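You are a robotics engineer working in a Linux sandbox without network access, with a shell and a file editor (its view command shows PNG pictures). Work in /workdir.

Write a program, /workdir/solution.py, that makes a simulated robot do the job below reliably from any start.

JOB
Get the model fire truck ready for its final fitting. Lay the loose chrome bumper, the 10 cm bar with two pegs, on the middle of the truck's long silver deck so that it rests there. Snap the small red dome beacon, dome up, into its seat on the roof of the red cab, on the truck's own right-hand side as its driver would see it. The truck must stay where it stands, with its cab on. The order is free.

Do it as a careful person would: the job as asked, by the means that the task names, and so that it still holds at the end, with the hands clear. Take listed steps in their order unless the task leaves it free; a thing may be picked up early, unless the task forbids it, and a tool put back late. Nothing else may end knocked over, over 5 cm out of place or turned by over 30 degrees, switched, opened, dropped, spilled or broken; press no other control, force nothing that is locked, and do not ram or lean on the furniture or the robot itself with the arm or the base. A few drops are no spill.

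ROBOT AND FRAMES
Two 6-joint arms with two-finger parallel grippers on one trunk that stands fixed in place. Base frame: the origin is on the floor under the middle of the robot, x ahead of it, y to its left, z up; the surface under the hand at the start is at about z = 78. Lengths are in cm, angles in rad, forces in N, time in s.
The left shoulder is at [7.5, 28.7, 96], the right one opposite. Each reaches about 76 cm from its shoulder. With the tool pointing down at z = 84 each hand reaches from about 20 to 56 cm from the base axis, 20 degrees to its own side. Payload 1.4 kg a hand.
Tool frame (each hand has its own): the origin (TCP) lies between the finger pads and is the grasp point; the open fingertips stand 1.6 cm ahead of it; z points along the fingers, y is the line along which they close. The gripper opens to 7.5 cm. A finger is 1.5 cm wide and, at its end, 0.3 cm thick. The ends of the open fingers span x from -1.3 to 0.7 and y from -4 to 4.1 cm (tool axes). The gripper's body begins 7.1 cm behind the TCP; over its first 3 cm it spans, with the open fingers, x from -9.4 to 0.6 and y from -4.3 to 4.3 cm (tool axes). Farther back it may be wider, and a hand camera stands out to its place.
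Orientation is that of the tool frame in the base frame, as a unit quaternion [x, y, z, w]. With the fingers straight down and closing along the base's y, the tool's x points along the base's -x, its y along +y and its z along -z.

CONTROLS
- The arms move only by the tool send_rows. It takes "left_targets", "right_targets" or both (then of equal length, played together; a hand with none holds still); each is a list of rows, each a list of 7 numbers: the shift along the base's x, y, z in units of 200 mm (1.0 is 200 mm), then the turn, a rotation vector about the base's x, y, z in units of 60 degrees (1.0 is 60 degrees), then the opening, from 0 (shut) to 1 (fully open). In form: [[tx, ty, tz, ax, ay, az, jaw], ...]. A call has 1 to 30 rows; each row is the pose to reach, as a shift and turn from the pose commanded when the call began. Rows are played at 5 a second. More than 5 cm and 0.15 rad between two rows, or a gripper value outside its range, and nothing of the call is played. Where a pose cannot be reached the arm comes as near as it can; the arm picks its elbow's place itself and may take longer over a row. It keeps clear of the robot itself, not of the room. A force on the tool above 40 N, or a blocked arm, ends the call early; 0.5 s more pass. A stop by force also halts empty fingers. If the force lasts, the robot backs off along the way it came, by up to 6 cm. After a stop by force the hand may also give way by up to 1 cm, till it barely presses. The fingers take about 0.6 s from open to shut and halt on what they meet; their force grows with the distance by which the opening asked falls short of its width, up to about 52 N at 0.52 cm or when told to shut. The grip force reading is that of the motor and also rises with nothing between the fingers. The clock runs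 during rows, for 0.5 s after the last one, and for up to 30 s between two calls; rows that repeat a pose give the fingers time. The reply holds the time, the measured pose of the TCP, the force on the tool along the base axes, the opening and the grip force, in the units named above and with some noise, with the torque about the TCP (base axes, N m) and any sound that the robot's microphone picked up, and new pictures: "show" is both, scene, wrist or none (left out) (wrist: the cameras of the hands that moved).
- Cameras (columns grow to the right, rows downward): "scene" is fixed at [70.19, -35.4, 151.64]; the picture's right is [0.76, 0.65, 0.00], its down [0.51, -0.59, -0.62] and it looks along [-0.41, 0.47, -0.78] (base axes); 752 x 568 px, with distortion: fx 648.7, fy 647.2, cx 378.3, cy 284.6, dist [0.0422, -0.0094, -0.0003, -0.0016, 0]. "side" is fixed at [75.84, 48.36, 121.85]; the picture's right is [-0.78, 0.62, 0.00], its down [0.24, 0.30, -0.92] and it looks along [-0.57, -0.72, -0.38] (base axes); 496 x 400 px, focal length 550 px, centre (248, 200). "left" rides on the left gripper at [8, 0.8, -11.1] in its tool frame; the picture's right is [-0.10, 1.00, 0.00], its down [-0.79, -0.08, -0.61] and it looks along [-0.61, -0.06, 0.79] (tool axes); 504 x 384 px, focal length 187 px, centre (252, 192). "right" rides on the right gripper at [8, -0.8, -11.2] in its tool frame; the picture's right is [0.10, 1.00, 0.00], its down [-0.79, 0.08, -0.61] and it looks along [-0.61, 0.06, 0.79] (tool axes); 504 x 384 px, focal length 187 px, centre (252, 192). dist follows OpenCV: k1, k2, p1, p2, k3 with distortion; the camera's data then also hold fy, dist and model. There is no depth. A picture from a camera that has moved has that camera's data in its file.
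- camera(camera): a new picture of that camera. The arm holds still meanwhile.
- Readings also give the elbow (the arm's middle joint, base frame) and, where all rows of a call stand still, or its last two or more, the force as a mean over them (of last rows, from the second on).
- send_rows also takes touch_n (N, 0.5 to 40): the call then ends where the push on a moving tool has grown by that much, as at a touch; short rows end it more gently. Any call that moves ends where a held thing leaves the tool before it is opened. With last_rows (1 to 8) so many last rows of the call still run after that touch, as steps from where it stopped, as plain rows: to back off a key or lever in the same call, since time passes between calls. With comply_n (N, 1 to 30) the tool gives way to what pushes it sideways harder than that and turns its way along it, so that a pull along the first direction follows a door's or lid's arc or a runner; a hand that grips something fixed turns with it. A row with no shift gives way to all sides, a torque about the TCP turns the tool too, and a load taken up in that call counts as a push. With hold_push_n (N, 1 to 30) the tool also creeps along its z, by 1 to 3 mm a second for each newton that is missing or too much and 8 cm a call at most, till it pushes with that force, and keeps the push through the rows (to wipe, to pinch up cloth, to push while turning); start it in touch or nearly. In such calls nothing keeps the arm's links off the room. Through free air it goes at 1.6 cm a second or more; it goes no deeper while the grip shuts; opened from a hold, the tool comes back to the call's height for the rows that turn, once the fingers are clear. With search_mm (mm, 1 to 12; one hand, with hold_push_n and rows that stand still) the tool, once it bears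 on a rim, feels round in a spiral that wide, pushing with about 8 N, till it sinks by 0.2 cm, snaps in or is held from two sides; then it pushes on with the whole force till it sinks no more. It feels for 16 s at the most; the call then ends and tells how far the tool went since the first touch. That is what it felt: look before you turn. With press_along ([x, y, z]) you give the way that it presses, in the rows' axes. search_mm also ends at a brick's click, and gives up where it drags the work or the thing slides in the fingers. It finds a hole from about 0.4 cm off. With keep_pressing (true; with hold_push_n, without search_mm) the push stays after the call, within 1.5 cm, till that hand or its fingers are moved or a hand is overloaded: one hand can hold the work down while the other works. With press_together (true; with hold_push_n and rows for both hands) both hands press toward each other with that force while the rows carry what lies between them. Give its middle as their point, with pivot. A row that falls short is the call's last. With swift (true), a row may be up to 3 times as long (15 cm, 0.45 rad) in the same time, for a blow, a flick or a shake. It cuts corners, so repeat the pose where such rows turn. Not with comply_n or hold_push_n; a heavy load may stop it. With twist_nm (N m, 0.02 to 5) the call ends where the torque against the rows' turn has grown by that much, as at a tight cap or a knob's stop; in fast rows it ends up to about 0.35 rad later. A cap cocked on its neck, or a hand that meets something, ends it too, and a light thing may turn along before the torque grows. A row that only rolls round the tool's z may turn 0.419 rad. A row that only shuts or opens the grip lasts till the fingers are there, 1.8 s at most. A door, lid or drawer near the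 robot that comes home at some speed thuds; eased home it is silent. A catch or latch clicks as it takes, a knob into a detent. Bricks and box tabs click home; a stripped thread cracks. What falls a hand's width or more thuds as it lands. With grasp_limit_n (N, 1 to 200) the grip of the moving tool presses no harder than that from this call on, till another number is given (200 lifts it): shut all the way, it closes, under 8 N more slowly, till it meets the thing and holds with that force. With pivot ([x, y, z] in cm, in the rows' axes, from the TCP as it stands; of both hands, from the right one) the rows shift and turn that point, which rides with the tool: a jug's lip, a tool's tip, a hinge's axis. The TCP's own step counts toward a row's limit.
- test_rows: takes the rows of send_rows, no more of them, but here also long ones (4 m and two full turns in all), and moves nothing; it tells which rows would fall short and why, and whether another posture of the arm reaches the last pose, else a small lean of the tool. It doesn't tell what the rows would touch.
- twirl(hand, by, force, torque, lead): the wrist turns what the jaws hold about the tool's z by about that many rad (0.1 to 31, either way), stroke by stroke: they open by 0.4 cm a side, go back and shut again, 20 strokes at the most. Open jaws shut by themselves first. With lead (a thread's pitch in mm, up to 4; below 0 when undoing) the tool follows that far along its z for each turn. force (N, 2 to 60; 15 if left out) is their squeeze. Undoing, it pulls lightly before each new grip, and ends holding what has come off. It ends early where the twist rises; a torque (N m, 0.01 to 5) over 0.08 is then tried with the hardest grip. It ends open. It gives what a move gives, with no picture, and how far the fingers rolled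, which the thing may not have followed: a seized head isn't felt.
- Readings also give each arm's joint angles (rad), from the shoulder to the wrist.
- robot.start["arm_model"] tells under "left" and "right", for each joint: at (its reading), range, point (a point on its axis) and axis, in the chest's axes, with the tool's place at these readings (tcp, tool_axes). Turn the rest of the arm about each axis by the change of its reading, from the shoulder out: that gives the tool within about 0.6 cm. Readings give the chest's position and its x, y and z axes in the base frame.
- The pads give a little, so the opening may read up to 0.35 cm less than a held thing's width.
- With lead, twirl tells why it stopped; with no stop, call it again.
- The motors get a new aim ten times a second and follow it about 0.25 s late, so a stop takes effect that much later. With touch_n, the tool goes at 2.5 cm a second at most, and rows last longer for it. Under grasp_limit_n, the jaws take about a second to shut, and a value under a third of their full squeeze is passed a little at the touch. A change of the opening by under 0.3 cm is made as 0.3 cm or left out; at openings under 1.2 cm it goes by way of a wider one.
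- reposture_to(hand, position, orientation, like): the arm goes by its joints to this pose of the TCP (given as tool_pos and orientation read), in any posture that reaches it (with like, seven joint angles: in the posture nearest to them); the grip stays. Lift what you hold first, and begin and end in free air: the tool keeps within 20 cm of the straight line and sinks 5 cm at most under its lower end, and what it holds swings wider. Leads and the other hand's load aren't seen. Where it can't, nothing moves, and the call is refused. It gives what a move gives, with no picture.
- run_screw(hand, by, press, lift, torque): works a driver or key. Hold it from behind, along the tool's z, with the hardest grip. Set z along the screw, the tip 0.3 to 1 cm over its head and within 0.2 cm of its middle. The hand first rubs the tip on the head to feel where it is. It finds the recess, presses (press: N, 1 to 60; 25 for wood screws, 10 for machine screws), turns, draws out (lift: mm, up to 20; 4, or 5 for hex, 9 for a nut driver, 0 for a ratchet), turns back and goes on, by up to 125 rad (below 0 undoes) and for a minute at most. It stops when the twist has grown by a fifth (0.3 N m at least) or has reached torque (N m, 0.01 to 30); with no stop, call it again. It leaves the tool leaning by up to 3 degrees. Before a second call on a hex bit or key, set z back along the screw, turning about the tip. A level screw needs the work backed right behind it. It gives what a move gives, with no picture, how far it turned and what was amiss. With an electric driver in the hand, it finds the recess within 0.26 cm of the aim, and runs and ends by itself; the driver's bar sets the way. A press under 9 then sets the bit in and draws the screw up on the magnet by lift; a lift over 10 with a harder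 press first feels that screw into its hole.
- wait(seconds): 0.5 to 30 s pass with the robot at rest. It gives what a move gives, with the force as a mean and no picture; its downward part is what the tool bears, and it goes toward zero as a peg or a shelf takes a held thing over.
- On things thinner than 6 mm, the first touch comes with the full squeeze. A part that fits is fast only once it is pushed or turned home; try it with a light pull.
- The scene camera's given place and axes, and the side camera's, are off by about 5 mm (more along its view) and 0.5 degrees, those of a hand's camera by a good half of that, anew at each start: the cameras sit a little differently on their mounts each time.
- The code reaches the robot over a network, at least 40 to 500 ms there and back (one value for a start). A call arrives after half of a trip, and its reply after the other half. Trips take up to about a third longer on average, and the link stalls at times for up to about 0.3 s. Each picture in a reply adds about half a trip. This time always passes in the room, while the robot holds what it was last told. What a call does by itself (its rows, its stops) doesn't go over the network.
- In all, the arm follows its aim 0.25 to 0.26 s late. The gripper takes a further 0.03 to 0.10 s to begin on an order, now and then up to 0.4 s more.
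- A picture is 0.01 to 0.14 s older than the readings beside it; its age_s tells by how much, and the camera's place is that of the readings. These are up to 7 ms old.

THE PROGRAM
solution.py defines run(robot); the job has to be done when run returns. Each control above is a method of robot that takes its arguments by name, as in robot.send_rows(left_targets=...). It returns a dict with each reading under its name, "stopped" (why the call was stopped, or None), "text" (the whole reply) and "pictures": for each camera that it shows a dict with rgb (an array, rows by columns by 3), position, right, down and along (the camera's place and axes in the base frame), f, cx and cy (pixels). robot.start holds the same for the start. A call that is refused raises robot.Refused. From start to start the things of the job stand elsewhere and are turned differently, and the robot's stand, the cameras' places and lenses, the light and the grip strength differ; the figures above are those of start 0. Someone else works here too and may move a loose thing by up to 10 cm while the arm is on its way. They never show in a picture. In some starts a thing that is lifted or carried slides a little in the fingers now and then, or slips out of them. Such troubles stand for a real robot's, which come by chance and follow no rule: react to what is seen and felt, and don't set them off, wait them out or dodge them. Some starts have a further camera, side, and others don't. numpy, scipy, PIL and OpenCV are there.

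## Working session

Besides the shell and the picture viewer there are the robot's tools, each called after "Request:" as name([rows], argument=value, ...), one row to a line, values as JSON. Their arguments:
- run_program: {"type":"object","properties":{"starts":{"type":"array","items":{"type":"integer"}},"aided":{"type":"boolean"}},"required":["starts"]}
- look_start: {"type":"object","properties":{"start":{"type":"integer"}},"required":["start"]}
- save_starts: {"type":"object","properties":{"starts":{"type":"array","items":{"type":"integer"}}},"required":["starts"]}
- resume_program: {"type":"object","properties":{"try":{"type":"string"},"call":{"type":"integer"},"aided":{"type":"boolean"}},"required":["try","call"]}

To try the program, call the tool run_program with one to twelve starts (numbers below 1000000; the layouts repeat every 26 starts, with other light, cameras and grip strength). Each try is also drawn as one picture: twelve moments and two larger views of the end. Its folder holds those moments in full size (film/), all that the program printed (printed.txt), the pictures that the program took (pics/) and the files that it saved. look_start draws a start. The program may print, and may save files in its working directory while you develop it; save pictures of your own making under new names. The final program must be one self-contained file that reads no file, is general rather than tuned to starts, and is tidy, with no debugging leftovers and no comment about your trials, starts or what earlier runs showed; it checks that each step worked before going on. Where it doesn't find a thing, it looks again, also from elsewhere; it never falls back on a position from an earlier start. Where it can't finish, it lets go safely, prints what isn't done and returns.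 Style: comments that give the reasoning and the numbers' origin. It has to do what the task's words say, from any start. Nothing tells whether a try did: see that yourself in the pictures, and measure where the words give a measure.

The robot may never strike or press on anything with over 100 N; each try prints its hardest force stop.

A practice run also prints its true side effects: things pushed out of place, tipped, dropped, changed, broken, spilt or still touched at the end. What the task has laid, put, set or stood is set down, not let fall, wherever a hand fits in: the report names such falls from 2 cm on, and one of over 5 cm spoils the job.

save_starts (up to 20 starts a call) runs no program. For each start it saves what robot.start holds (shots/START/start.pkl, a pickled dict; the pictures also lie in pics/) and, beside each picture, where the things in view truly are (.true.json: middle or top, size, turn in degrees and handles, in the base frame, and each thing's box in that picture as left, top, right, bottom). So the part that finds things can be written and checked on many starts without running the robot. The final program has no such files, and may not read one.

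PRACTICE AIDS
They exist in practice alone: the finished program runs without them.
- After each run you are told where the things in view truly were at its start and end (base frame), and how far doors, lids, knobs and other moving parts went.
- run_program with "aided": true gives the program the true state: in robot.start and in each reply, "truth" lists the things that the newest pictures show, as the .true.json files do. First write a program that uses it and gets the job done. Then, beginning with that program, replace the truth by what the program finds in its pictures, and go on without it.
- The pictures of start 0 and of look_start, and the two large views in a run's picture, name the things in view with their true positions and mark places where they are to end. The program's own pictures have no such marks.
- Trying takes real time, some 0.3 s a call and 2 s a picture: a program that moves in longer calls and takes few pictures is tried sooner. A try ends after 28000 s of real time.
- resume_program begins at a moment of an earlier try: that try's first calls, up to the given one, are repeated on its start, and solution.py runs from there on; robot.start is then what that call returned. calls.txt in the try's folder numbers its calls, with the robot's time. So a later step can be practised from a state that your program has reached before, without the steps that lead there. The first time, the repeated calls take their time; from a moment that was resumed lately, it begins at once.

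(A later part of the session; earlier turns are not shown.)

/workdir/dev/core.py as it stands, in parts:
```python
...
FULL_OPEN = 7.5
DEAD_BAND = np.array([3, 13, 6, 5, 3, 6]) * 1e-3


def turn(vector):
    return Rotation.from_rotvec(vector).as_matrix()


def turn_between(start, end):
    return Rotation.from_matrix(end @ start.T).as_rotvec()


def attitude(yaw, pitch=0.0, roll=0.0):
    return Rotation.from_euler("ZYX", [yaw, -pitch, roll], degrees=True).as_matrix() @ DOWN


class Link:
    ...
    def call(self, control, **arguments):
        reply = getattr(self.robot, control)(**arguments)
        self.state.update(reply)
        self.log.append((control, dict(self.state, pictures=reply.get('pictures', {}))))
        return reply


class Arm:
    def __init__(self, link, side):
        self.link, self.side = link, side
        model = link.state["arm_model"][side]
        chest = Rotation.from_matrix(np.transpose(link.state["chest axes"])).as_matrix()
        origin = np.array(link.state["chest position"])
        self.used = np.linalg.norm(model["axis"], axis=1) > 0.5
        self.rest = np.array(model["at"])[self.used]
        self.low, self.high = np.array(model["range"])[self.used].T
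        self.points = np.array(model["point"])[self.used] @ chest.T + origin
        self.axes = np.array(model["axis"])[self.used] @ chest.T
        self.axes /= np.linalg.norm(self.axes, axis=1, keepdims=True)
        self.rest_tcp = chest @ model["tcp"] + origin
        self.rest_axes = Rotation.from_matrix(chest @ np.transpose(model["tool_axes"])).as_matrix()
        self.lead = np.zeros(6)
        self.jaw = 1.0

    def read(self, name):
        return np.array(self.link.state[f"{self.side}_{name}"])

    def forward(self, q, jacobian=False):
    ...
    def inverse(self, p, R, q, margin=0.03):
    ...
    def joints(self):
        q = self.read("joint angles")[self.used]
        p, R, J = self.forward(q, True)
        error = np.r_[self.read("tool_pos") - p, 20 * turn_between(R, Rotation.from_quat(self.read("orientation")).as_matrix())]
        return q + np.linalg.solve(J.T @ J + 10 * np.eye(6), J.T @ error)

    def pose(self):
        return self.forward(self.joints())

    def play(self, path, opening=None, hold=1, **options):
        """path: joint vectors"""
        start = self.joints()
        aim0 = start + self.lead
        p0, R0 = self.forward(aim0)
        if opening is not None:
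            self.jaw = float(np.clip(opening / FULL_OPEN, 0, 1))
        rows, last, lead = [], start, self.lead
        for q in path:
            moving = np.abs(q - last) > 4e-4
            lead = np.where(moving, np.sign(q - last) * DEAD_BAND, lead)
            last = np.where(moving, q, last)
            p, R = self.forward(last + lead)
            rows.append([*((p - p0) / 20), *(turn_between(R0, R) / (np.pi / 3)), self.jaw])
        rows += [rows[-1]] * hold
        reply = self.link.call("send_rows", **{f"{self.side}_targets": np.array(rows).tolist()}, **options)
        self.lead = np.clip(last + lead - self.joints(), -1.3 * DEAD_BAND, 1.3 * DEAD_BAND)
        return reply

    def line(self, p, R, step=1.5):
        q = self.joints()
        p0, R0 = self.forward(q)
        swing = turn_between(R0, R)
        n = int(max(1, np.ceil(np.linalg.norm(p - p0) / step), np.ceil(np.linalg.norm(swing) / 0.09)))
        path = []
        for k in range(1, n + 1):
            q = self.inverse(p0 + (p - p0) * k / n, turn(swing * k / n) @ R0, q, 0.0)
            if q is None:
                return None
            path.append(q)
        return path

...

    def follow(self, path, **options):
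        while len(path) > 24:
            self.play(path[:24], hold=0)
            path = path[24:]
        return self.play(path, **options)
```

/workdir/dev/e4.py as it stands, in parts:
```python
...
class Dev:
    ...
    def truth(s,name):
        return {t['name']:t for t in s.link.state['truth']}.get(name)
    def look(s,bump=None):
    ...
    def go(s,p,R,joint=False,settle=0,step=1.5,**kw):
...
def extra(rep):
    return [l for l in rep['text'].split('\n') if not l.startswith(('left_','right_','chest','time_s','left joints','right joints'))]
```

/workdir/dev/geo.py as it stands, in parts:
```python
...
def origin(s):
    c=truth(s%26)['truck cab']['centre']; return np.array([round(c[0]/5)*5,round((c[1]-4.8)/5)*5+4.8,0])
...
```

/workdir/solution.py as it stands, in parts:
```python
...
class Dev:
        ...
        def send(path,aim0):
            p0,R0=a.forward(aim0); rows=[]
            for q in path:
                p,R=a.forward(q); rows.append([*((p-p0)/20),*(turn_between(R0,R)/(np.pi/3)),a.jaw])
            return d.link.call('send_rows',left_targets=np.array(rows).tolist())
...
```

View /workdir/dev/m.png

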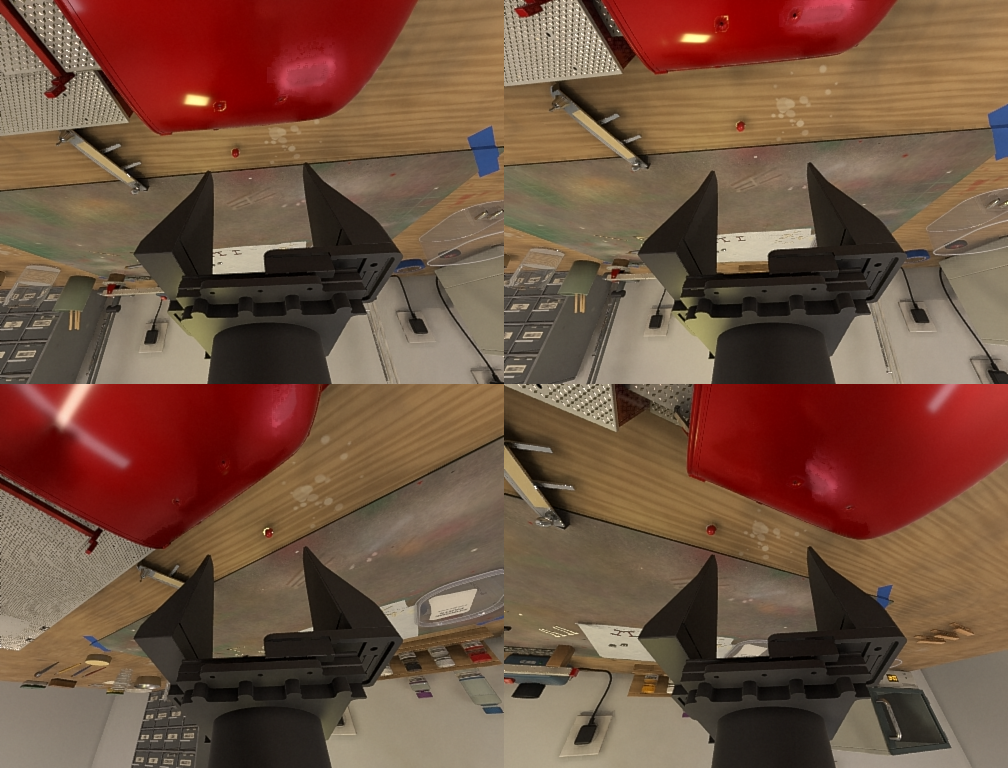

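```bash
cd /workdir/dev; python3 -c "
import cv2,numpy as np
def cr(f,u,v,h=18,S=250):
    im=cv2.imread(f); return cv2.resize(im[v-h:v+h,u-h:u+h],(S,S),interpolation=cv2.INTER_CUBIC)
r='../runs/005_start0/pics/'; q='../runs/008_start5/pics/'
a=[cr(r+'007_left.png',220,105),cr(r+'008_left.png',218,22),cr(r+'008_left.png',291,18),cr(r+'010_left.png',267,148,12)]
b=[cr(q+'032_left.png',256,165),cr(q+'035_left.png',256,165),cr(q+'037_left.png',256,165),cr(r+'008_left.png',236,126,12)]
cv2.imwrite('m.png',np.vstack([np.hstack(a),np.hstack(b)]))"
```

```text
(no output)
```

View /workdir/dev/m.png

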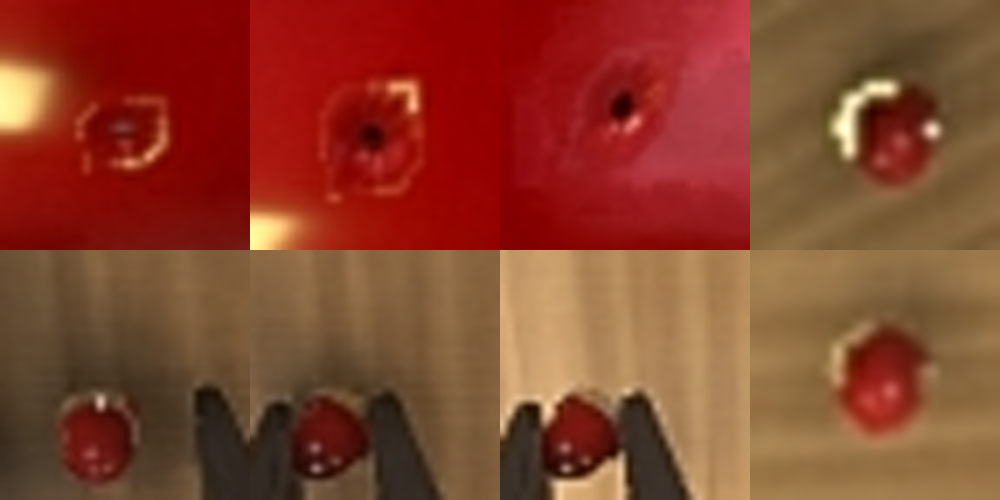

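```bash
cd /workdir/dev; cp core.py core_old.py; python3 - <<'E'
s=open('core.py').read()
i=s.index('    def play(')
j=s.index('    def line(')
new='''    def send(self, aims, opening=None, **options):
        if opening is not None:
            self.jaw = float(np.clip(opening / FULL_OPEN, 0, 1))
        for first in range(0, len(aims), 30):
            p0, R0 = self.forward(self.aim)
            poses = [self.forward(q) for q in aims[first:first + 30]]
            rows = [[*((p - p0) / 20), *(turn_between(R0, R) / (np.pi / 3)), self.jaw] for p, R in poses]
            reply = self.link.call("send_rows", **{f"{self.side}_targets": np.array(rows).tolist()}, **options)
            self.aim = aims[first:first + 30][-1]
            if reply["stopped"] or "out of reach" in reply["text"]:
                self.aim = self.joints()
                break
        return reply

    def with_lead(self, path):
        last = self.joints()
        lead, aims = self.aim - last, []
        for q in path:
            moving = np.abs(q - last) > 4e-4
            lead = np.where(moving, np.sign(q - last) * DEAD_BAND, lead)
            last = np.where(moving, q, last)
            aims.append(last + lead)
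        return aims

    def follow(self, path, **options):
        reply = self.send(self.with_lead(path + path[-1:]), **options)
        q = self.joints()
        self.aim = q + np.clip(self.aim - q, -2 * DEAD_BAND, 2 * DEAD_BAND)
        return reply

    def lower_to(self, p, R, rise=1.5, rows=6):
        goal = self.inverse(p, R, self.joints(), 0.0)
        above = self.inverse(p + [0, 0, rise], R, goal, 0.0)
        way = goal - above
        sense = np.where(way < -0.002, -1, 1)
        if self.sense is None or (sense != self.sense).any():
            self.sense, self.bias = sense, sense * DEAD_BAND
        back = above - sense * np.maximum(0, RUN_UP - np.abs(way))
        aims = self.with_lead([above, back, back])
        aims += [above + way * k / rows + self.bias for k in [0, 0, *range(1, rows + 1), rows]]
        reply = self.send(aims)
        self.miss = goal - self.joints()
        self.bias = self.bias + 0.8 * self.miss
        return reply

'''
s=s[:i]+new+s[j:s.index('    def follow(')]
s=s.replace("        self.lead = np.zeros(6)\n        self.jaw = 1.0\n","        self.aim = self.joints()\n        self.sense = self.bias = None\n        self.jaw = 1.0\n")
s=s.replace("DEAD_BAND = np.array([3, 13, 6, 5, 3, 6]) * 1e-3\n","DEAD_BAND = np.array([3, 13, 6, 5, 3, 6]) * 1e-3\nRUN_UP = np.array([9, 12, 14, 14, 14, 20]) * 1e-3\n")
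open('core.py','w').write(s)
E
cat > e8.py <<'E'
import cv2
def bea(d):
    t=d.truth('roof beacon'); c=d.truth('truck cab')
    if t: print('   beacon',np.array(t['centre'])-d.o,'tilt',t['tilt'],t['foot_top_z'],'cab',c and (np.array(c['centre'])-d.o,c['yaw'],c['tilt']))
    return t and np.array(t['centre'])-d.o
def offc(c):
    im=c.rgb[150:190,225:290].astype(float); r=im[...,0]/(im.sum(-1)+20)
    w=np.clip((r-.5)/.1,0,1); v,u=np.mgrid[150:190,225:290]; uc,vc=(w*u).sum()/w.sum(),(w*v).sum()/w.sum()
    g=c.rgb[170:174].astype(float).mean(0)[:,0]
    e=[]
    for s in (-1,1):
        k=int(uc)+s*7
        while g[k]>.5*(g[k-s*3]+g[k+s*3]) and g[k]>60 or g[k]>70: k+=s
        hi=g[k-s*3]; lo=g[k+s*2]; seg=g[[k-2*s,k-s,k,k+s]]
        e.append(k-2.5*s+s*((seg-lo)/(hi-lo)).sum())
    return uc,vc,e
def run(robot):
    d=Dev(robot); a=d.a
    try:
        d.o=geo.origin(5); bump=np.array([11.8,-23,79]); a.jaw=2.5/7.5
        d.dp=np.array([0,-.18,.13]); d.dR=turn(np.radians([-2.34,-.73,-.47]))
        R=attitude(-90,10); B=np.array([12.0,-2.8,78.]); tip=np.array([.35,0,1.6])
        p=B+[0,0,.5]-R@tip+d.o-d.dp; Rc=R@d.dR.T
        for k in range(9):
            a.lower_to(p,Rc); c=d.look(bump); uc,vc,e=offc(c); off=(uc-np.mean(e))*.077
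            err=a.pose()[0]-p
            print(k,'miss',a.miss*1000,'err',err,'uv',uc,vc,e,'off',off)
            if abs(off)<.03 and abs(err[2])<.12 and k>1: break
            p=p+R[:,1]*(off+err@R[:,1])
        bea(d)
        r=a.send([a.aim]*10,opening=0,grasp_limit_n=6); print(a.read('gripper_width'),a.read('grasp_force'),extra(r)); d.look(bump); bea(d)
        r=a.send([a.aim]*4,opening=0,grasp_limit_n=25); print(a.read('gripper_width'),a.read('grasp_force'),extra(r)); d.look(bump); bea(d)
        d.go(B+[0,0,3]-R@tip,R,step=.5); d.look(bump); bea(d)
    finally:
        pickle.dump(d.link.log,open('log.pkl','wb'))
E
cat core.py e4.py e8.py > ../solution.py
```

```text
(no output)
```

Request:
resume_program(try="007_start5", call=23, aided=true)

```text
start 5: the program ran to its end; ended at 90 s after 24 calls; force stops 0; side effects: beacon is still touched; picture: runs/010_start5/film.png
truly, at the start (base frame, cm): chrome bumper middle [51.8, -8.2, 79.4], turned 76.0 degrees; truck deck top [40.2, -3.8, 83.8], turned -90.0 degrees; truck cab middle [40.0, 14.8, 83.8], turned -90.0 degrees; boom rest middle [40.0, 7.3, 85.1], turned -90.0 degrees; front left wheel middle [35.8, 12.5, 80.1], turned to -0.0 degrees (shut 0.0, open 360.0); front right wheel middle [44.2, 12.5, 80.1], turned to -0.0 degrees (shut 0.0, open 360.0); model fire truck middle [39.9, -2.9, 82.1], turned -90.0 degrees; roof beacon middle [52.0, 12.0, 78.6], turned -90.0 degrees; rear left wheel middle [36.5, -15.4, 80.1], turned to -0.0 degrees (shut 0.0, open 360.0); rear right wheel middle [43.4, -15.4, 80.1], turned to -0.0 degrees (shut 0.0, open 360.0); wax tin middle [60.5, -43.0, 78.7], turned -90.0 degrees; dusting brush middle [55.7, -63.4, 78.5], turned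 -89.0 degrees; cement brush middle [59.5, -61.1, 78.3], turned -92.0 degrees; wide paint brush middle [63.0, -61.2, 78.4], turned -86.0 degrees
truly, at the end (base frame, cm): chrome bumper middle [51.8, -8.2, 79.4], turned 76.0 degrees; truck deck top [40.2, -3.8, 83.8], turned -90.0 degrees; truck cab middle [40.0, 14.8, 83.8], turned -90.0 degrees; roof beacon middle [51.6, 11.6, 80.7], turned -86.0 degrees; front right wheel middle [44.2, 12.5, 80.1], turned to -0.0 degrees (shut 0.0, open 360.0); boom rest middle [40.0, 7.3, 85.1], turned -90.0 degrees; model fire truck middle [39.9, -2.9, 82.1], turned -90.0 degrees; rear right wheel middle [43.4, -15.4, 80.1], turned to -0.0 degrees (shut 0.0, open 360.0); rear left wheel middle [36.5, -15.4, 80.1], turned to -0.0 degrees (shut 0.0, open 360.0); model fire axe middle [83.1, -6.2, 78.4], turned -90.0 degrees; paper towel middle [88.3, 9.6, 78.3], its own corners [[77.6, 22.6, 78.3], [78.6, -4.1, 78.7], [99.0, -4.0, 78.3], [98.1, 23.5, 78.3]], 100% lying open; model fire axe middle [83.7, -6.9, 78.4], turned -90.0 degrees; tub lid middle [84.9, 30.5, 78.6], turned -90.0 degrees; paper towel middle [90.3, 10.6, 78.4], its own corners [[80.8, 24.3, 78.4], [79.3, -2.7, 78.4], [99.7, -3.6, 78.4], [101.0, 24.7, 78.3]], 100% lying open; model fire axe middle [85.2, -8.5, 78.4], turned -90.0 degrees; model fire axe middle [85.7, -9.3, 78.4], turned -90.0 degrees
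truly, parts that move: front left wheel turns from 0 (shut) to 360 (open) degrees: -0 at the start, -0 to -0 on the way, -0 at the end; front right wheel turns from 0 (shut) to 360 (open) degrees: -0 at the start, -0 to -0 on the way, -0 at the end; rear left wheel turns from 0 (shut) to 360 (open) degrees: -0 at the start, -0 to -0 on the way, -0 at the end; rear right wheel turns from 0 (shut) to 360 (open) degrees: -0 at the start, -0 to -0 on the way, -0 at the end
839603664
   look q 0.93 dp [ 0.06 -0.09  0.16] dR [-2.34 -0.79 -0.58] true tcp [12.13 -2.73 80.24]
3 miss [  0.25   6.78 -10.17   6.15  -1.52  -1.82] err [-0.02  0.05  0.07] uv 250.3077379891038 171.7375313467273 [np.float64(232.87894736842105), np.float64(265.74727272727273)] off 0.07658635147678194
   look q 0.93 dp [ 0.04 -0.05  0.13] dR [-2.35 -0.76 -0.58] true tcp [12.23 -2.83 80.21]
4 miss [-0.42  0.12  3.05 -0.52  2.97  3.14] err [ 0.05 -0.09  0.07] uv 248.48771402985005 170.76862393808813 [np.float64(233.3186274509804), np.float64(265.5989399293286)] off -0.07477236384344164
   look q 0.93 dp [ 0.05 -0.09  0.14] dR [-2.34 -0.77 -0.57] true tcp [12.26 -2.74 80.24]
5 miss [  0.35  -6.28  15.75 -10.59  -3.13  -2.78] err [0.09 0.03 0.09] uv 248.50593897245375 171.86977291622128 [np.float64(233.22641509433961), np.float64(265.57246376811594)] off -0.06879953532560125
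   look q 0.93 dp [ 0.04 -0.06  0.14] dR [-2.36 -0.77 -0.57] true tcp [12.1  -2.78 80.1 ]
6 miss [ 0.43 -0.17 -1.33 -1.12  5.12  1.59] err [-0.08 -0.03 -0.05] uv 250.629406677022 172.18918213030443 [np.float64(232.90361445783134), np.float64(265.8290598290598)] off 0.0972563540853838
   look q 0.93 dp [ 0.05 -0.07  0.13] dR [-2.34 -0.78 -0.56] true tcp [12.07 -2.69 79.92]
7 miss [-0.22 -1.3  -6.48  1.66 -1.    2.72] err [-0.13  0.07 -0.22] uv 250.78741223444993 174.9294945418529 [np.float64(242.88888888888889), np.float64(265.87974683544303)] off -0.2769617333341351
   look q 0.93 dp [ 0.03 -0.08  0.14] dR [-2.35 -0.8  -0.62] true tcp [11.83 -2.71 80.01]
8 miss [ 1.21 -0.86 -3.79  7.64 -1.59 -6.54] err [ 0.06  0.06 -0.14] uv 253.17590495636819 174.16635136624592 [np.float64(233.43142857142857), np.float64(266.33898305084745)] off 0.2533838341827237
   beacon [12.  -2.8 78.6] tilt 0 [78.0, 79.2] cab (array([ 0. ,  0. , 83.8]), -90.0, 0)
0.96 6.1 []
   look q 0.93 dp [ 0.03 -0.06  0.13] dR [-2.38 -0.76 -0.58] true tcp [11.65 -2.61 79.89]
   beacon [11.5 -2.9 78.7] tilt 36 [77.9, 79.5] cab (array([ 0. ,  0. , 83.8]), -90.0, 0)
0.91 24.3 []
   look q 0.93 dp [ 0.04 -0.08  0.13] dR [-2.36 -0.78 -0.57] true tcp [11.69 -2.65 79.89]
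   beacon [11.6 -2.9 78.7] tilt 36 [77.9, 79.5] cab (array([ 0. ,  0. , 83.8]), -90.0, 0)
go [12.   -2.87 82.64] err [-0.17 -0.07 -0.71] [ 0.29  0.74 -0.35] F [-1.6  0.4  0.2] w 0.91 None []
   look q 0.94 dp [-0.   -0.09  0.12] dR [-2.36 -0.72 -0.64] true tcp [11.79 -2.94 81.92]
   beacon [11.6 -3.2 80.7] tilt 35 [79.9, 81.5] cab (array([ 0. ,  0. , 83.8]), -90.0, 0)
```

```bash
cd /workdir/dev; cat > lg.py <<'E'
import sys,pickle,numpy as np
np.set_printoptions(precision=3,suppress=True,linewidth=200)
exec(open('/workdir/dev/core.py').read())
L=pickle.load(open(f'/workdir/runs/{sys.argv[1]}/log.pkl','rb'))
class K: pass
l=K(); l.state=L[0][1]; a=Arm(l,'left'); q0=a.joints()
for c,s in L:
    l.state=s; print(c[:6],'%.1f'%s['time_s'],s['left_tool_pos'],np.round(1000*(a.joints()-q0),1),s['left_wrist_force'],s['left_gripper_width'])
print(q0); print(a.forward(q0,True)[2][:3]/100)
E
python3 lg.py 010_start5; python3 -c "
import pickle
L=pickle.load(open('/workdir/runs/010_start5/log.pkl','rb')); print(L[2][1]['text'])"
```

```text
send_r 39.3 [51.9, 12.16, 79.64] [0. 0. 0. 0. 0. 0.] [-0.4, 0.5, 2.5] 2.52
camera 39.3 [51.9, 12.16, 79.64] [0. 0. 0. 0. 0. 0.] [-0.4, 0.5, 2.5] 2.52
send_r 43.9 [52.14, 12.0, 79.83] [-0.1 -4.6  0.5 -9.2 -3.6 -0.4] [0.0, 1.0, 0.5] 2.52
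camera 43.9 [52.14, 12.0, 79.83] [-0.1 -4.6  0.5 -9.2 -3.6 -0.4] [0.0, 1.0, 0.5] 2.52
send_r 48.6 [51.87, 12.13, 79.82] [ -0.3 -14.6  20.6 -13.3  -3.2  -1.1] [-0.9, 0.7, 1.7] 2.52
camera 48.6 [51.87, 12.13, 79.82] [ -0.3 -14.6  20.6 -13.3  -3.2  -1.1] [-0.9, 0.7, 1.7] 2.52
send_r 53.8 [52.06, 12.16, 80.08] [ -1.6 -13.4   7.8  -6.6  -1.    0.8] [-2.7, 1.6, 1.3] 2.52
camera 53.8 [52.06, 12.16, 80.08] [ -1.6 -13.4   7.8  -6.6  -1.    0.8] [-2.7, 1.6, 1.3] 2.52
send_r 58.3 [52.19, 12.02, 80.08] [ -1.4  -3.4 -12.    3.3  -5.5  -4.6] [0.4, 1.3, 1.4] 2.52
camera 58.3 [52.19, 12.02, 80.08] [ -1.4  -3.4 -12.    3.3  -5.5  -4.6] [0.4, 1.3, 1.4] 2.52
send_r 63.0 [52.2, 12.15, 80.1] [ -2.    1.9 -22.4  12.3   0.6   1.5] [-0.8, 0.1, 1.1] 2.52
camera 63.0 [52.2, 12.15, 80.1] [ -2.    1.9 -22.4  12.3   0.6   1.5] [-0.8, 0.1, 1.1] 2.52
send_r 68.1 [52.05, 12.08, 79.96] [-2.3 -3.2 -7.4  3.9 -7.7 -3.1] [-0.5, 0.4, 1.1] 2.52
camera 68.1 [52.05, 12.08, 79.96] [-2.3 -3.2 -7.4  3.9 -7.7 -3.1] [-0.5, 0.4, 1.1] 2.52
send_r 73.1 [52.02, 12.18, 79.79] [-1.7 -1.1 -4.2  2.  -1.6 -4.3] [-2.8, 1.8, 2.0] 2.52
camera 73.1 [52.02, 12.18, 79.79] [-1.7 -1.1 -4.2  2.  -1.6 -4.3] [-2.8, 1.8, 2.0] 2.52
send_r 77.5 [51.8, 12.17, 79.87] [  0.  -25.9  40.3 -27.3  -0.9   8.2] [0.9, 0.0, 1.7] 2.52
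camera 77.5 [51.8, 12.17, 79.87] [  0.  -25.9  40.3 -27.3  -0.9   8.2] [0.9, 0.0, 1.7] 2.52
send_r 83.1 [51.62, 12.25, 79.76] [  1.2 -23.5  40.9 -21.5   3.   10. ] [-6.2, 2.8, 0.7] 0.96
camera 83.1 [51.62, 12.25, 79.76] [  1.2 -23.5  40.9 -21.5   3.   10. ] [-6.2, 2.8, 0.7] 0.96
send_r 86.1 [51.66, 12.22, 79.76] [  1.2 -23.5  40.6 -23.2   2.3  10.2] [-4.8, 2.4, 0.4] 0.91
camera 86.1 [51.66, 12.22, 79.76] [  1.2 -23.5  40.6 -23.2   2.3  10.2] [-4.8, 2.4, 0.4] 0.91
send_r 90.1 [51.8, 11.94, 81.8] [  4.2  -9.7 -67.2  82.   -2.3  -3.3] [-1.6, 0.4, 0.2] 0.91
camera 90.1 [51.8, 11.94, 81.8] [  4.2  -9.7 -67.2  82.   -2.3  -3.3] [-1.6, 0.4, 0.2] 0.91
[ 0.398  1.103  0.858  1.165  1.409 -1.183]
[[-0.178 -0.151 -0.261 -0.226  0.066 -0.044]
 [-0.459  0.063  0.109  0.095  0.157  0.001]
 [-0.    -0.472 -0.237  0.013  0.013  0.002]]
time_s: 43.9
left_tool_pos: [52.14, 12.0, 79.83]
left_orientation: [0.709, 0.7, -0.071, 0.045]
left_wrist_force: [0.0, 1.0, 0.5]
left_moment: [0.0, 0.04, -0.07]
left_gripper_width: 2.52
left_grasp_force: 0.0
left_joint angles: [0.398, 1.1, 0.0, 0.857, 1.157, 1.405, -1.183]
left_elbow: [29.51, 20.11, 107.99]
right_tool_pos: [21.95, -41.87, 100.03]
right_orientation: [0.261, 0.965, -0.001, 0.001]
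right_wrist_force: [1.9, -1.6, 0.3]
right_moment: [0.02, -0.06, 0.0]
right_gripper_width: 7.5
right_grasp_force: 0.1
right_joint angles: [-0.618, -0.113, 0.0, 1.852, 1.401, 1.573, -0.091]
right_elbow: [5.22, -29.4, 122.18]
left joints allow a turn about the tool's z of: [0.873, -0.873]
chest position: [0.01, 0.0, 96.0]
chest axes: [[1.0, 0.0, 0.0], [0.0, 1.0, 0.0], [0.0, 0.0, 1.0]]
```

```bash
cd /workdir/dev; cat > e9.py <<'E'
def run(robot):
    d=Dev(robot); a=d.a; out=open('o.txt','w')
    a.jaw=2.5/7.5
    p,R=a.pose()
    for k in range(3):
        a.lower_to(p,R); q0=a.joints()
        for i in range(5):
            d.link.call('wait',seconds=1); print('creep',np.round(1000*(a.joints()-q0),1),file=out)
    for j in range(6):
        q0=a.joints(); a0=a.aim.copy(); n=[8,22,14,12,8,12][j]; st=1.0 if j not in(1,2) else 1.5
        seq=list(range(1,n+1))+list(range(n-1,-2*n-1,-1))+list(range(-2*n+1,n+1))
        print('joint',j,'lead',np.round(1000*(a0-q0),1),file=out); res=[]
        for s in seq:
            q=a0.copy(); q[j]+=s*st/1000; a.send([q]); res.append(f'{s*st:g}:{1000*(a.joints()-q0)[j]:.1f}')
        print(' '.join(res),file=out); print('others',np.round(1000*(a.joints()-q0),1),file=out)
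E
cat core.py e4.py e9.py > ../solution.py
```

```text
(no output)
```

Request:
resume_program(try="007_start5", call=14)

```text
start 5: the program ran to its end; ended at 477 s after 550 calls; force stops 0; side effects: none; picture: runs/011_start5/film.png
truly, at the start (base frame, cm): chrome bumper middle [51.8, -8.2, 79.4], turned 76.0 degrees; truck deck top [40.2, -3.8, 83.8], turned -90.0 degrees; truck cab middle [40.0, 14.8, 83.8], turned -90.0 degrees; boom rest middle [40.0, 7.3, 85.1], turned -90.0 degrees; front left wheel middle [35.8, 12.5, 80.1], turned to -0.0 degrees (shut 0.0, open 360.0); front right wheel middle [44.2, 12.5, 80.1], turned to -0.0 degrees (shut 0.0, open 360.0); model fire truck middle [39.9, -2.9, 82.1], turned -90.0 degrees; roof beacon middle [52.0, 12.0, 78.6], turned -90.0 degrees; rear left wheel middle [36.5, -15.4, 80.1], turned to -0.0 degrees (shut 0.0, open 360.0); rear right wheel middle [43.4, -15.4, 80.1], turned to -0.0 degrees (shut 0.0, open 360.0); wax tin middle [60.5, -43.0, 78.7], turned -90.0 degrees; dusting brush middle [55.7, -63.4, 78.5], turned -89.0 degrees; cement brush middle [59.5, -61.1, 78.3], turned -92.0 degrees; wide paint brush middle [63.0, -61.2, 78.4], turned -86.0 degrees
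truly, at the end (base frame, cm): chrome bumper middle [51.8, -8.2, 79.4], turned 76.0 degrees; truck deck top [40.2, -3.8, 83.8], turned -90.0 degrees; truck cab middle [40.0, 14.8, 83.8], turned -90.0 degrees; roof beacon middle [51.0, 13.8, 78.5], turned 145.0 degrees; front right wheel middle [44.2, 12.5, 80.1], turned to -0.0 degrees (shut 0.0, open 360.0); boom rest middle [40.0, 7.3, 85.1], turned -90.0 degrees; model fire truck middle [39.9, -2.9, 82.1], turned -90.0 degrees; rear right wheel middle [43.4, -15.4, 80.1], turned to -0.0 degrees (shut 0.0, open 360.0); rear left wheel middle [36.5, -15.4, 80.1], turned to -0.0 degrees (shut 0.0, open 360.0); model fire axe middle [83.1, -6.2, 78.4], turned -90.0 degrees; paper towel middle [88.3, 9.6, 78.3], its own corners [[77.6, 22.6, 78.3], [78.6, -4.1, 78.7], [99.0, -4.0, 78.3], [98.1, 23.5, 78.3]], 100% lying open; model fire axe middle [83.7, -6.9, 78.4], turned -90.0 degrees; tub lid middle [84.9, 30.5, 78.6], turned -90.0 degrees; paper towel middle [90.3, 10.6, 78.4], its own corners [[80.8, 24.3, 78.4], [79.3, -2.7, 78.4], [99.7, -3.6, 78.4], [101.0, 24.7, 78.3]], 100% lying open; model fire axe middle [85.2, -8.5, 78.4], turned -90.0 degrees; model fire axe middle [85.7, -9.3, 78.4], turned -90.0 degrees
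truly, parts that move: front left wheel turns from 0 (shut) to 360 (open) degrees: -0 at the start, -0 to -0 on the way, -0 at the end; front right wheel turns from 0 (shut) to 360 (open) degrees: -0 at the start, -0 to -0 on the way, -0 at the end; rear left wheel turns from 0 (shut) to 360 (open) degrees: -0 at the start, -0 to -0 on the way, -0 at the end; rear right wheel turns from 0 (shut) to 360 (open) degrees: -0 at the start, -0 to -0 on the way, -0 at the end
```

```bash
cd /workdir; cat runs/011*/o.txt
```

```text
creep [ 0.1 -0.3  0.9 -0.5 -0.   0.1]
creep [ 0.1 -0.6  1.8 -1.1 -0.   0.1]
creep [ 0.   2.2 -2.9  3.  -1.1 -1.6]
creep [ 0.1  2.  -1.8  2.2 -1.1 -1.5]
creep [-0.1  1.2  0.6  1.  -1.1 -1.7]
creep [-0.   0.2  0.3 -0.5 -0.  -0. ]
creep [-0.5  0.5  0.1  0.3 -1.9 -1.9]
creep [-0.4  0.3  1.  -0.2 -1.9 -1.9]
creep [-0.4  0.1  1.7 -0.8 -1.9 -1.9]
creep [ 0.8  0.5  1.9 -0.7  0.8  0.6]
creep [ 0.3  1.5 -2.3  2.2  0.8  0.2]
creep [ 0.2  1.2 -1.3  1.6  0.8  0. ]
creep [ 0.2  0.9 -0.4  1.   0.8  0.1]
creep [ 0.2  1.1 -0.3  0.8  0.8  0.1]
creep [0.3 0.8 0.6 0.2 0.8 0.1]
joint 0 lead [ 1.  28.7 -7.9 -2.9  4.6  5.2]
1:0.7 2:1.0 3:0.8 4:1.3 5:3.8 6:6.7 7:6.9 8:7.8 7:7.8 6:7.8 5:4.8 4:5.5 3:3.6 2:4.7 1:3.7 0:3.1 -1:2.8 -2:2.6 -3:1.8 -4:1.0 -5:-0.1 -6:-0.2 -7:-2.1 -8:-1.9 -9:-4.0 -10:-4.0 -11:-6.0 -12:-6.2 -13:-9.2 -14:-9.1 -15:-10.3 -16:-10.3 -15:-10.3 -14:-10.4 -13:-10.1 -12:-8.6 -11:-8.9 -10:-7.3 -9:-6.5 -8:-8.4 -7:-6.4 -6:-6.9 -5:-6.1 -4:-5.3 -3:-5.3 -2:-5.0 -1:-3.0 0:-3.0 1:-1.5 2:-1.5 3:0.5 4:0.5 5:2.1 6:3.8 7:3.8 8:5.8
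others [ 5.8  4.5 10.1 -9.9  2.4 -0.3]
joint 1 lead [  3.3  24.2 -18.    7.    2.2   5.6]
1.5:-1.6 3:9.5 4.5:6.3 6:6.0 7.5:4.4 9:3.4 10.5:3.8 12:6.2 13.5:4.6 15:4.4 16.5:5.5 18:5.8 19.5:6.5 21:6.1 22.5:24.0 24:22.1 25.5:20.9 27:21.0 28.5:22.8 30:22.2 31.5:22.3 33:34.0 31.5:33.2 30:31.1 28.5:31.5 27:31.6 25.5:33.2 24:30.9 22.5:30.9 21:31.3 19.5:29.1 18:30.9 16.5:30.9 15:32.0 13.5:32.7 12:32.8 10.5:25.5 9:26.7 7.5:26.0 6:26.9 4.5:28.4 3:22.6 1.5:22.8 0:21.9 -1.5:22.2 -3:22.2 -4.5:23.5 -6:15.8 -7.5:16.4 -9:16.7 -10.5:16.9 -12:3.8 -13.5:3.8 -15:4.5 -16.5:4.3 -18:4.4 -19.5:4.1 -21:6.6 -22.5:2.6 -24:2.8 -25.5:-10.6 -27:-8.2 -28.5:-7.5 -30:-6.8 -31.5:-4.8 -33:-5.7 -34.5:-5.8 -36:-6.0 -37.5:-6.4 -39:-19.9 -40.5:-19.4 -42:-19.0 -43.5:-18.5 -45:-18.4 -46.5:-21.3 -48:-18.5 -49.5:-21.7 -51:-21.7 -52.5:-21.2 -54:-21.1 -55.5:-32.7 -57:-32.0 -58.5:-31.3 -60:-30.3 -61.5:-32.6 -63:-32.0 -64.5:-31.7 -66:-30.1 -64.5:-29.8 -63:-31.3 -61.5:-36.1 -60:-34.7 -58.5:-34.0 -57:-37.0 -55.5:-33.6 -54:-36.4 -52.5:-38.5 -51:-38.1 -49.5:-38.1 -48:-34.5 -46.5:-37.3 -45:-36.4 -43.5:-36.5 -42:-37.4 -40.5:-37.4 -39:-36.6 -37.5:-34.7 -36:-35.7 -34.5:-35.7 -33:-36.2 -31.5:-37.0 -30:-37.2 -28.5:-27.0 -27:-26.7 -25.5:-29.5 -24:-30.7 -22.5:-30.7 -21:-31.1 -19.5:-31.5 -18:-14.7 -16.5:-17.3 -15:-17.0 -13.5:-16.5 -12:-16.5 -10.5:-16.8 -9:-18.2 -7.5:-18.5 -6:-6.3 -4.5:-6.5 -3:-6.6 -1.5:-9.6 0:-9.0 1.5:-9.4 3:0.9 4.5:-1.1 6:-1.1 7.5:-3.7 9:-4.0 10.5:6.7 12:5.9 13.5:5.7 15:5.9 16.5:3.5 18:7.8 19.5:11.3 21:8.8 22.5:19.9 24:18.9 25.5:19.9 27:20.5 28.5:28.8 30:30.3 31.5:27.0 33:26.9
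others [ 3.4 26.9 -7.2  4.  -0.8  4.2]
joint 2 lead [ -0.1  30.3 -10.8   3.    3.    1.4]
1.5:4.2 3:-12.7 4.5:-11.8 6:-2.8 7.5:-2.8 9:2.1 10.5:2.1 12:1.4 13.5:1.2 15:1.2 16.5:10.3 18:10.7 19.5:5.3 21:5.2 19.5:5.2 18:4.1 16.5:12.5 15:12.1 13.5:9.9 12:9.2 10.5:-3.0 9:0.9 7.5:1.7 6:-3.2 4.5:-4.2 3:-6.1 1.5:-6.3 0:-7.4 -1.5:-8.1 -3:-9.4 -4.5:-10.2 -6:-17.0 -7.5:-16.2 -9:-17.1 -10.5:-20.6 -12:-18.9 -13.5:-20.8 -15:-24.9 -16.5:-25.0 -18:-29.3 -19.5:-30.0 -21:-37.4 -22.5:-34.7 -24:-33.6 -25.5:-43.3 -27:-51.3 -28.5:-48.5 -30:-47.4 -31.5:-47.4 -33:-47.3 -34.5:-49.3 -36:-53.4 -37.5:-60.6 -39:-60.7 -40.5:-61.6 -42:-64.6 -40.5:-63.1 -39:-54.8 -37.5:-55.1 -36:-44.7 -34.5:-56.2 -33:-49.4 -31.5:-47.7 -30:-29.0 -28.5:-28.8 -27:-31.4 -25.5:-31.0 -24:-43.4 -22.5:-44.6 -21:-32.1 -19.5:-31.6 -18:-26.2 -16.5:-22.2 -15:-28.1 -13.5:-28.6 -12:-27.0 -10.5:-23.1 -9:-13.9 -7.5:-18.6 -6:-15.0 -4.5:-11.3 -3:-11.1 -1.5:-11.3 0:-8.2 1.5:-6.8 3:-5.8 4.5:1.5 6:1.6 7.5:-2.5 9:-0.8 10.5:0.3 12:3.0 13.5:3.4 15:1.2 16.5:-0.7 18:5.0 19.5:5.1 21:17.8
others [-0.3 -4.8 17.8 -3.   2.  -1.1]
joint 3 lead [ 0.3 35.  -7.7  6.   1.   2.5]
1:6.8 2:3.5 3:5.0 4:5.0 5:3.2 6:3.2 7:4.8 8:5.1 9:5.1 10:5.1 11:5.1 12:16.9 11:18.2 10:15.4 9:14.0 8:15.8 7:14.7 6:14.7 5:14.7 4:19.3 3:18.9 2:9.3 1:9.2 0:10.5 -1:10.6 -2:10.6 -3:10.6 -4:10.6 -5:11.0 -6:11.0 -7:11.0 -8:11.0 -9:11.0 -10:11.0 -11:12.2 -12:11.3 -13:11.1 -14:11.1 -15:12.3 -16:13.0 -17:13.0 -18:13.0 -19:13.0 -20:10.6 -21:10.6 -22:10.6 -23:10.6 -24:14.3 -23:14.3 -22:10.4 -21:9.3 -20:9.3 -19:9.0 -18:1.5 -17:1.8 -16:1.8 -15:1.8 -14:1.8 -13:1.8 -12:12.6 -11:13.0 -10:13.0 -9:11.9 -8:11.9 -7:11.8 -6:11.8 -5:11.8 -4:6.3 -3:5.9 -2:5.9 -1:18.1 0:18.1 1:18.1 2:16.9 3:16.7 4:16.7 5:10.7 6:10.4 7:10.4 8:10.1 9:19.1 10:17.9 11:17.9 12:17.9
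others [  0.9   6.1 -11.4  17.9   0.8  -0.2]
joint 4 lead [-0.6 29.   3.7  0.1  0.2  2.7]
1:0.0 2:0.0 3:-0.0 4:-0.0 5:-0.0 6:-0.0 7:0.0 8:0.0 7:0.0 6:0.0 5:0.1 4:0.1 3:0.1 2:0.1 1:0.0 0:0.0 -1:-0.0 -2:-0.0 -3:-0.0 -4:-0.1 -5:-0.1 -6:-0.1 -7:-0.1 -8:-1.8 -9:0.0 -10:0.0 -11:0.0 -12:-1.8 -13:-1.8 -14:-1.8 -15:-3.7 -16:-3.7 -15:-3.7 -14:-3.7 -13:-3.7 -12:-3.7 -11:-4.4 -10:-2.6 -9:-4.4 -8:-5.1 -7:-5.1 -6:-3.6 -5:-3.6 -4:-3.6 -3:-3.6 -2:-3.7 -1:-3.6 0:-3.6 1:-3.6 2:-3.6 3:-0.7 4:-0.7 5:-0.6 6:-0.6 7:-0.6 8:-0.6
others [-1.  -5.1  9.4 -5.8 -0.6 -2.3]
joint 5 lead [ 0.4 34.1 -5.7  5.9  8.8  5. ]
1:0.0 2:0.0 3:0.0 4:0.0 5:2.5 6:2.8 7:2.8 8:2.8 9:2.8 10:2.8 11:2.8 12:2.8 11:2.8 10:2.8 9:2.8 8:2.8 7:2.7 6:2.7 5:2.7 4:2.7 3:0.9 2:2.2 1:2.3 0:2.1 -1:2.1 -2:2.1 -3:2.1 -4:-3.4 -5:-3.4 -6:-3.4 -7:-3.3 -8:-3.3 -9:-3.3 -10:-3.3 -11:-3.3 -12:-3.3 -13:-6.1 -14:-6.1 -15:-6.1 -16:-6.1 -17:-10.8 -18:-10.8 -19:-10.8 -20:-10.8 -21:-12.2 -22:-12.2 -23:-12.2 -24:-12.2 -23:-12.2 -22:-12.2 -21:-12.2 -20:-12.2 -19:-12.2 -18:-12.2 -17:-12.2 -16:-12.2 -15:-12.2 -14:-12.2 -13:-13.3 -12:-13.5 -11:-13.5 -10:-11.4 -9:-11.3 -8:-11.8 -7:-11.8 -6:-11.8 -5:-10.0 -4:-10.0 -3:-10.0 -2:-10.1 -1:-10.1 0:-10.1 1:-10.1 2:-10.1 3:-6.0 4:-6.0 5:-6.0 6:-6.0 7:4.0 8:5.7 9:5.8 10:5.8 11:5.8 12:5.8
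others [  1.9   9.1 -16.8  13.6   4.6   5.8]
```

```bash
cd /workdir/dev; cat > e9.py <<'E'
def run(robot):
    d=Dev(robot); a=d.a; out=open('o.txt','w'); j=2.5/7.5
    def mv(v,n=1): d.link.call('send_rows',left_targets=[[*(np.array(v[:3])/20*(i+1)/n),*(np.array(v[3:])/(np.pi/3)*(i+1)/n),j] for i in range(n)])
    mv([0,0,3,0,0,0],4)
    p0=a.read('tool_pos'); q0=a.read('joint angles')
    def pr(t): print(t,np.round(10*(a.read('tool_pos')-p0),1),np.round(1000*(a.read('joint angles')-q0))[a.used].astype(int),file=out)
    for i in range(6):
        d.link.call('wait',seconds=1); pr('w')
    for ax,n,st in ((0,14,.05),(2,16,-.1)):
        for s in [1]*n+[-1]*n:
            v=np.zeros(6); v[ax]=s*st; mv(v); pr(f'{ax} {s:+d}')
E
cat core.py e4.py e9.py > ../solution.py
```

```text
(no output)
```

Request:
resume_program(try="007_start5", call=14)

```text
start 5: the program ran to its end; ended at 83 s after 67 calls; force stops 0; side effects: none; picture: runs/012_start5/film.png
truly, at the start (base frame, cm): chrome bumper middle [51.8, -8.2, 79.4], turned 76.0 degrees; truck deck top [40.2, -3.8, 83.8], turned -90.0 degrees; truck cab middle [40.0, 14.8, 83.8], turned -90.0 degrees; boom rest middle [40.0, 7.3, 85.1], turned -90.0 degrees; front left wheel middle [35.8, 12.5, 80.1], turned to -0.0 degrees (shut 0.0, open 360.0); front right wheel middle [44.2, 12.5, 80.1], turned to -0.0 degrees (shut 0.0, open 360.0); model fire truck middle [39.9, -2.9, 82.1], turned -90.0 degrees; roof beacon middle [52.0, 12.0, 78.6], turned -90.0 degrees; rear left wheel middle [36.5, -15.4, 80.1], turned to -0.0 degrees (shut 0.0, open 360.0); rear right wheel middle [43.4, -15.4, 80.1], turned to -0.0 degrees (shut 0.0, open 360.0); wax tin middle [60.5, -43.0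, 78.7], turned -90.0 degrees; dusting brush middle [55.7, -63.4, 78.5], turned -89.0 degrees; cement brush middle [59.5, -61.1, 78.3], turned -92.0 degrees; wide paint brush middle [63.0, -61.2, 78.4], turned -86.0 degrees
truly, at the end (base frame, cm): chrome bumper middle [51.8, -8.2, 79.4], turned 76.0 degrees; truck deck top [40.2, -3.8, 83.8], turned -90.0 degrees; truck cab middle [40.0, 14.8, 83.8], turned -90.0 degrees; roof beacon middle [52.0, 12.0, 78.6], turned -90.0 degrees; front right wheel middle [44.2, 12.5, 80.1], turned to -0.0 degrees (shut 0.0, open 360.0); boom rest middle [40.0, 7.3, 85.1], turned -90.0 degrees; model fire truck middle [39.9, -2.9, 82.1], turned -90.0 degrees; rear right wheel middle [43.4, -15.4, 80.1], turned to -0.0 degrees (shut 0.0, open 360.0); rear left wheel middle [36.5, -15.4, 80.1], turned to -0.0 degrees (shut 0.0, open 360.0); model fire axe middle [83.1, -6.2, 78.4], turned -90.0 degrees; paper towel middle [88.3, 9.6, 78.3], its own corners [[77.6, 22.6, 78.3], [78.6, -4.1, 78.7], [99.0, -4.0, 78.3], [98.1, 23.5, 78.3]], 100% lying open; model fire axe middle [83.7, -6.9, 78.4], turned -90.0 degrees; tub lid middle [84.9, 30.5, 78.6], turned -90.0 degrees; paper towel middle [90.3, 10.6, 78.4], its own corners [[80.8, 24.3, 78.4], [79.3, -2.7, 78.4], [99.7, -3.6, 78.4], [101.0, 24.7, 78.3]], 100% lying open; model fire axe middle [85.2, -8.5, 78.4], turned -90.0 degrees; model fire axe middle [85.7, -9.3, 78.4], turned -90.0 degrees
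truly, parts that move: front left wheel turns from 0 (shut) to 360 (open) degrees: -0 at the start, -0 to -0 on the way, -0 at the end; front right wheel turns from 0 (shut) to 360 (open) degrees: -0 at the start, -0 to -0 on the way, -0 at the end; rear left wheel turns from 0 (shut) to 360 (open) degrees: -0 at the start, -0 to -0 on the way, -0 at the end; rear right wheel turns from 0 (shut) to 360 (open) degrees: -0 at the start, -0 to -0 on the way, -0 at the end
```

```bash
cd /workdir; cat runs/012*/o.txt
```

```text
w [0.2 0.5 0.5] [-2 -2 -1  0  0  0]
w [0.3 0.5 0.6] [-2 -2 -1  0  0  0]
w [0.4 0.4 0.8] [-2 -2 -1  0  0  0]
w [0.4 0.4 0.9] [-2 -2 -1  0  0  0]
w [0.6 0.6 1. ] [-2 -2 -1  0  0  0]
w [0.6 0.5 1.1] [-2 -2 -3  0  0  0]
0 +1 [0.7 0.5 1.2] [-2 -2 -3  0  0  0]
0 +1 [2.4 0.2 4.3] [ -3   2 -22  10   0  -2]
0 +1 [2.5 0.2 4.4] [ -3   2 -22  10   0  -2]
0 +1 [ 4.1 -0.2  7.5] [ -3   5 -40  19   0  -2]
0 +1 [ 4.2 -0.2  7.7] [ -3   5 -40  19   0  -2]
0 +1 [ 5.1 -0.7  9.3] [ -3   7 -54  26   0  -2]
0 +1 [ 5.1 -0.7  9.4] [ -3   7 -54  26   0  -2]
0 +1 [ 6.9 -1.5 12.2] [ -3  12 -75  37   0  -2]
0 +1 [ 7.  -1.5 12.2] [ -3  12 -75  37   0  -2]
0 +1 [ 8.1 -1.4 13.9] [ -3  21 -97  49   0  -4]
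0 +1 [ 8.2 -1.4 14. ] [ -3  21 -97  49   0  -4]
0 +1 [ 9.3 -1.7 13.8] [  -5   31 -118   59    0   -4]
0 +1 [ 9.3 -1.7 13.8] [  -5   31 -118   59    0   -4]
0 +1 [ 9.3 -1.7 13.8] [  -5   31 -118   59    0   -4]
0 -1 [ 9.3 -1.7 13.8] [  -5   31 -118   59    0   -4]
0 -1 [ 9.2 -2.1 13.7] [  -3   28 -111   54    0   -4]
0 -1 [ 8.9 -2.6 13.5] [  -2   28 -110   54    0   -4]
0 -1 [ 9.2 -2.  13.6] [  -3   28 -110   54    0   -4]
0 -1 [ 7.  -2.1  9.8] [ -2  23 -85  42   0  -4]
0 -1 [ 7.3 -1.1  9.9] [ -3  23 -85  42   0  -4]
0 -1 [ 5.5 -1.2  7.1] [ -3  21 -69  35   0  -4]
0 -1 [ 5.7 -1.   7.4] [ -3  21 -69  35   0  -4]
0 -1 [ 5.2 -0.8  6.8] [ -3  17 -61  30   0  -4]
0 -1 [ 4.4 -0.3  4.9] [ -3  14 -49  24   0  -4]
0 -1 [ 2.8 -0.7  4. ] [ -2   7 -33  16   0  -4]
0 -1 [3.2 0.  3.9] [ -3  10 -36  17   0  -4]
0 -1 [ 2.9 -0.3  3.6] [ -2   7 -28  12   0  -4]
0 -1 [ 2.8 -0.3  3.6] [ -2   7 -28  12   0  -4]
2 +1 [1.7 1.  1.8] [-3 -2 -5  0  0 -4]
2 +1 [1.3 0.  2.1] [-2 -4 -5  0  0 -4]
2 +1 [2.2 0.1 2. ] [-2 -4 -1 -5  0 -4]
2 +1 [2.2 0.1 2. ] [-2 -4 -1 -5  0 -4]
2 +1 [1.8 0.  0.6] [ -2  -5   7 -12   0  -4]
2 +1 [ 1.6 -0.1 -0.8] [ -2  -7  14 -19   0  -4]
2 +1 [ 1.7  0.1 -1.9] [ -2  -7  20 -23   0  -4]
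2 +1 [ 1.9 -0.1 -1.9] [ -2  -7  18 -21   0  -4]
2 +1 [ 2.6 -0.5 -1.9] [ -2  -7  20 -26   0  -4]
2 +1 [ 2.6 -0.5 -1.8] [ -2  -7  20 -26   0  -4]
2 +1 [ 2.2 -0.3 -4.9] [ -2  -9  35 -40   0  -4]
2 +1 [ 2.2 -0.6 -5.4] [ -2  -9  37 -42   0  -4]
2 +1 [ 2.5 -0.6 -5.2] [ -2  -9  37 -42   0  -4]
2 +1 [ 1.2  0.3 -7.9] [ -2 -12  53 -52   0  -4]
2 +1 [ 1.3  0.1 -7.8] [ -2 -11  51 -51   0  -4]
2 +1 [ 1.8  0.  -9.5] [ -2 -12  58 -59   0  -4]
2 -1 [ 2.   0.3 -9.3] [ -2 -12  58 -59   0  -4]
2 -1 [ 1.7  0.  -9.2] [ -2 -11  56 -58   0  -4]
2 -1 [ 1.9 -0.5 -7.4] [ -2  -9  44 -47   0  -4]
2 -1 [ 2.  -0.2 -7.2] [ -2 -11  46 -49   0  -4]
2 -1 [ 1.1 -0.4 -7.1] [  0  -9  44 -44   0  -4]
2 -1 [ 1.2 -0.3 -7. ] [ -2  -9  44 -44   0  -4]
2 -1 [ 1.1  0.5 -6.2] [ -2  -9  40 -38   0  -4]
2 -1 [ 2.  -0.2 -3.8] [ -2  -7  27 -30   0  -4]
2 -1 [ 2.1  0.  -3.6] [ -2  -9  28 -31   0  -4]
2 -1 [ 1.3  0.7 -3.3] [ -3  -7  27 -26   0  -4]
2 -1 [ 0.8  0.7 -2.7] [ -2  -7  23 -23   0  -4]
2 -1 [ 0.7  0.4 -2.6] [ -2  -7  23 -23   0  -4]
2 -1 [ 0.9  1.4 -1.8] [ -3  -5  16 -16   0  -4]
2 -1 [ 0.7  0.2 -0.7] [ -2  -7  13 -12   0  -4]
2 -1 [ 1.7 -0.4  2.5] [-2 -4 -5 -2  0 -4]
2 -1 [ 1.5 -0.2  3.7] [ -2  -2 -12   5   0  -4]
```

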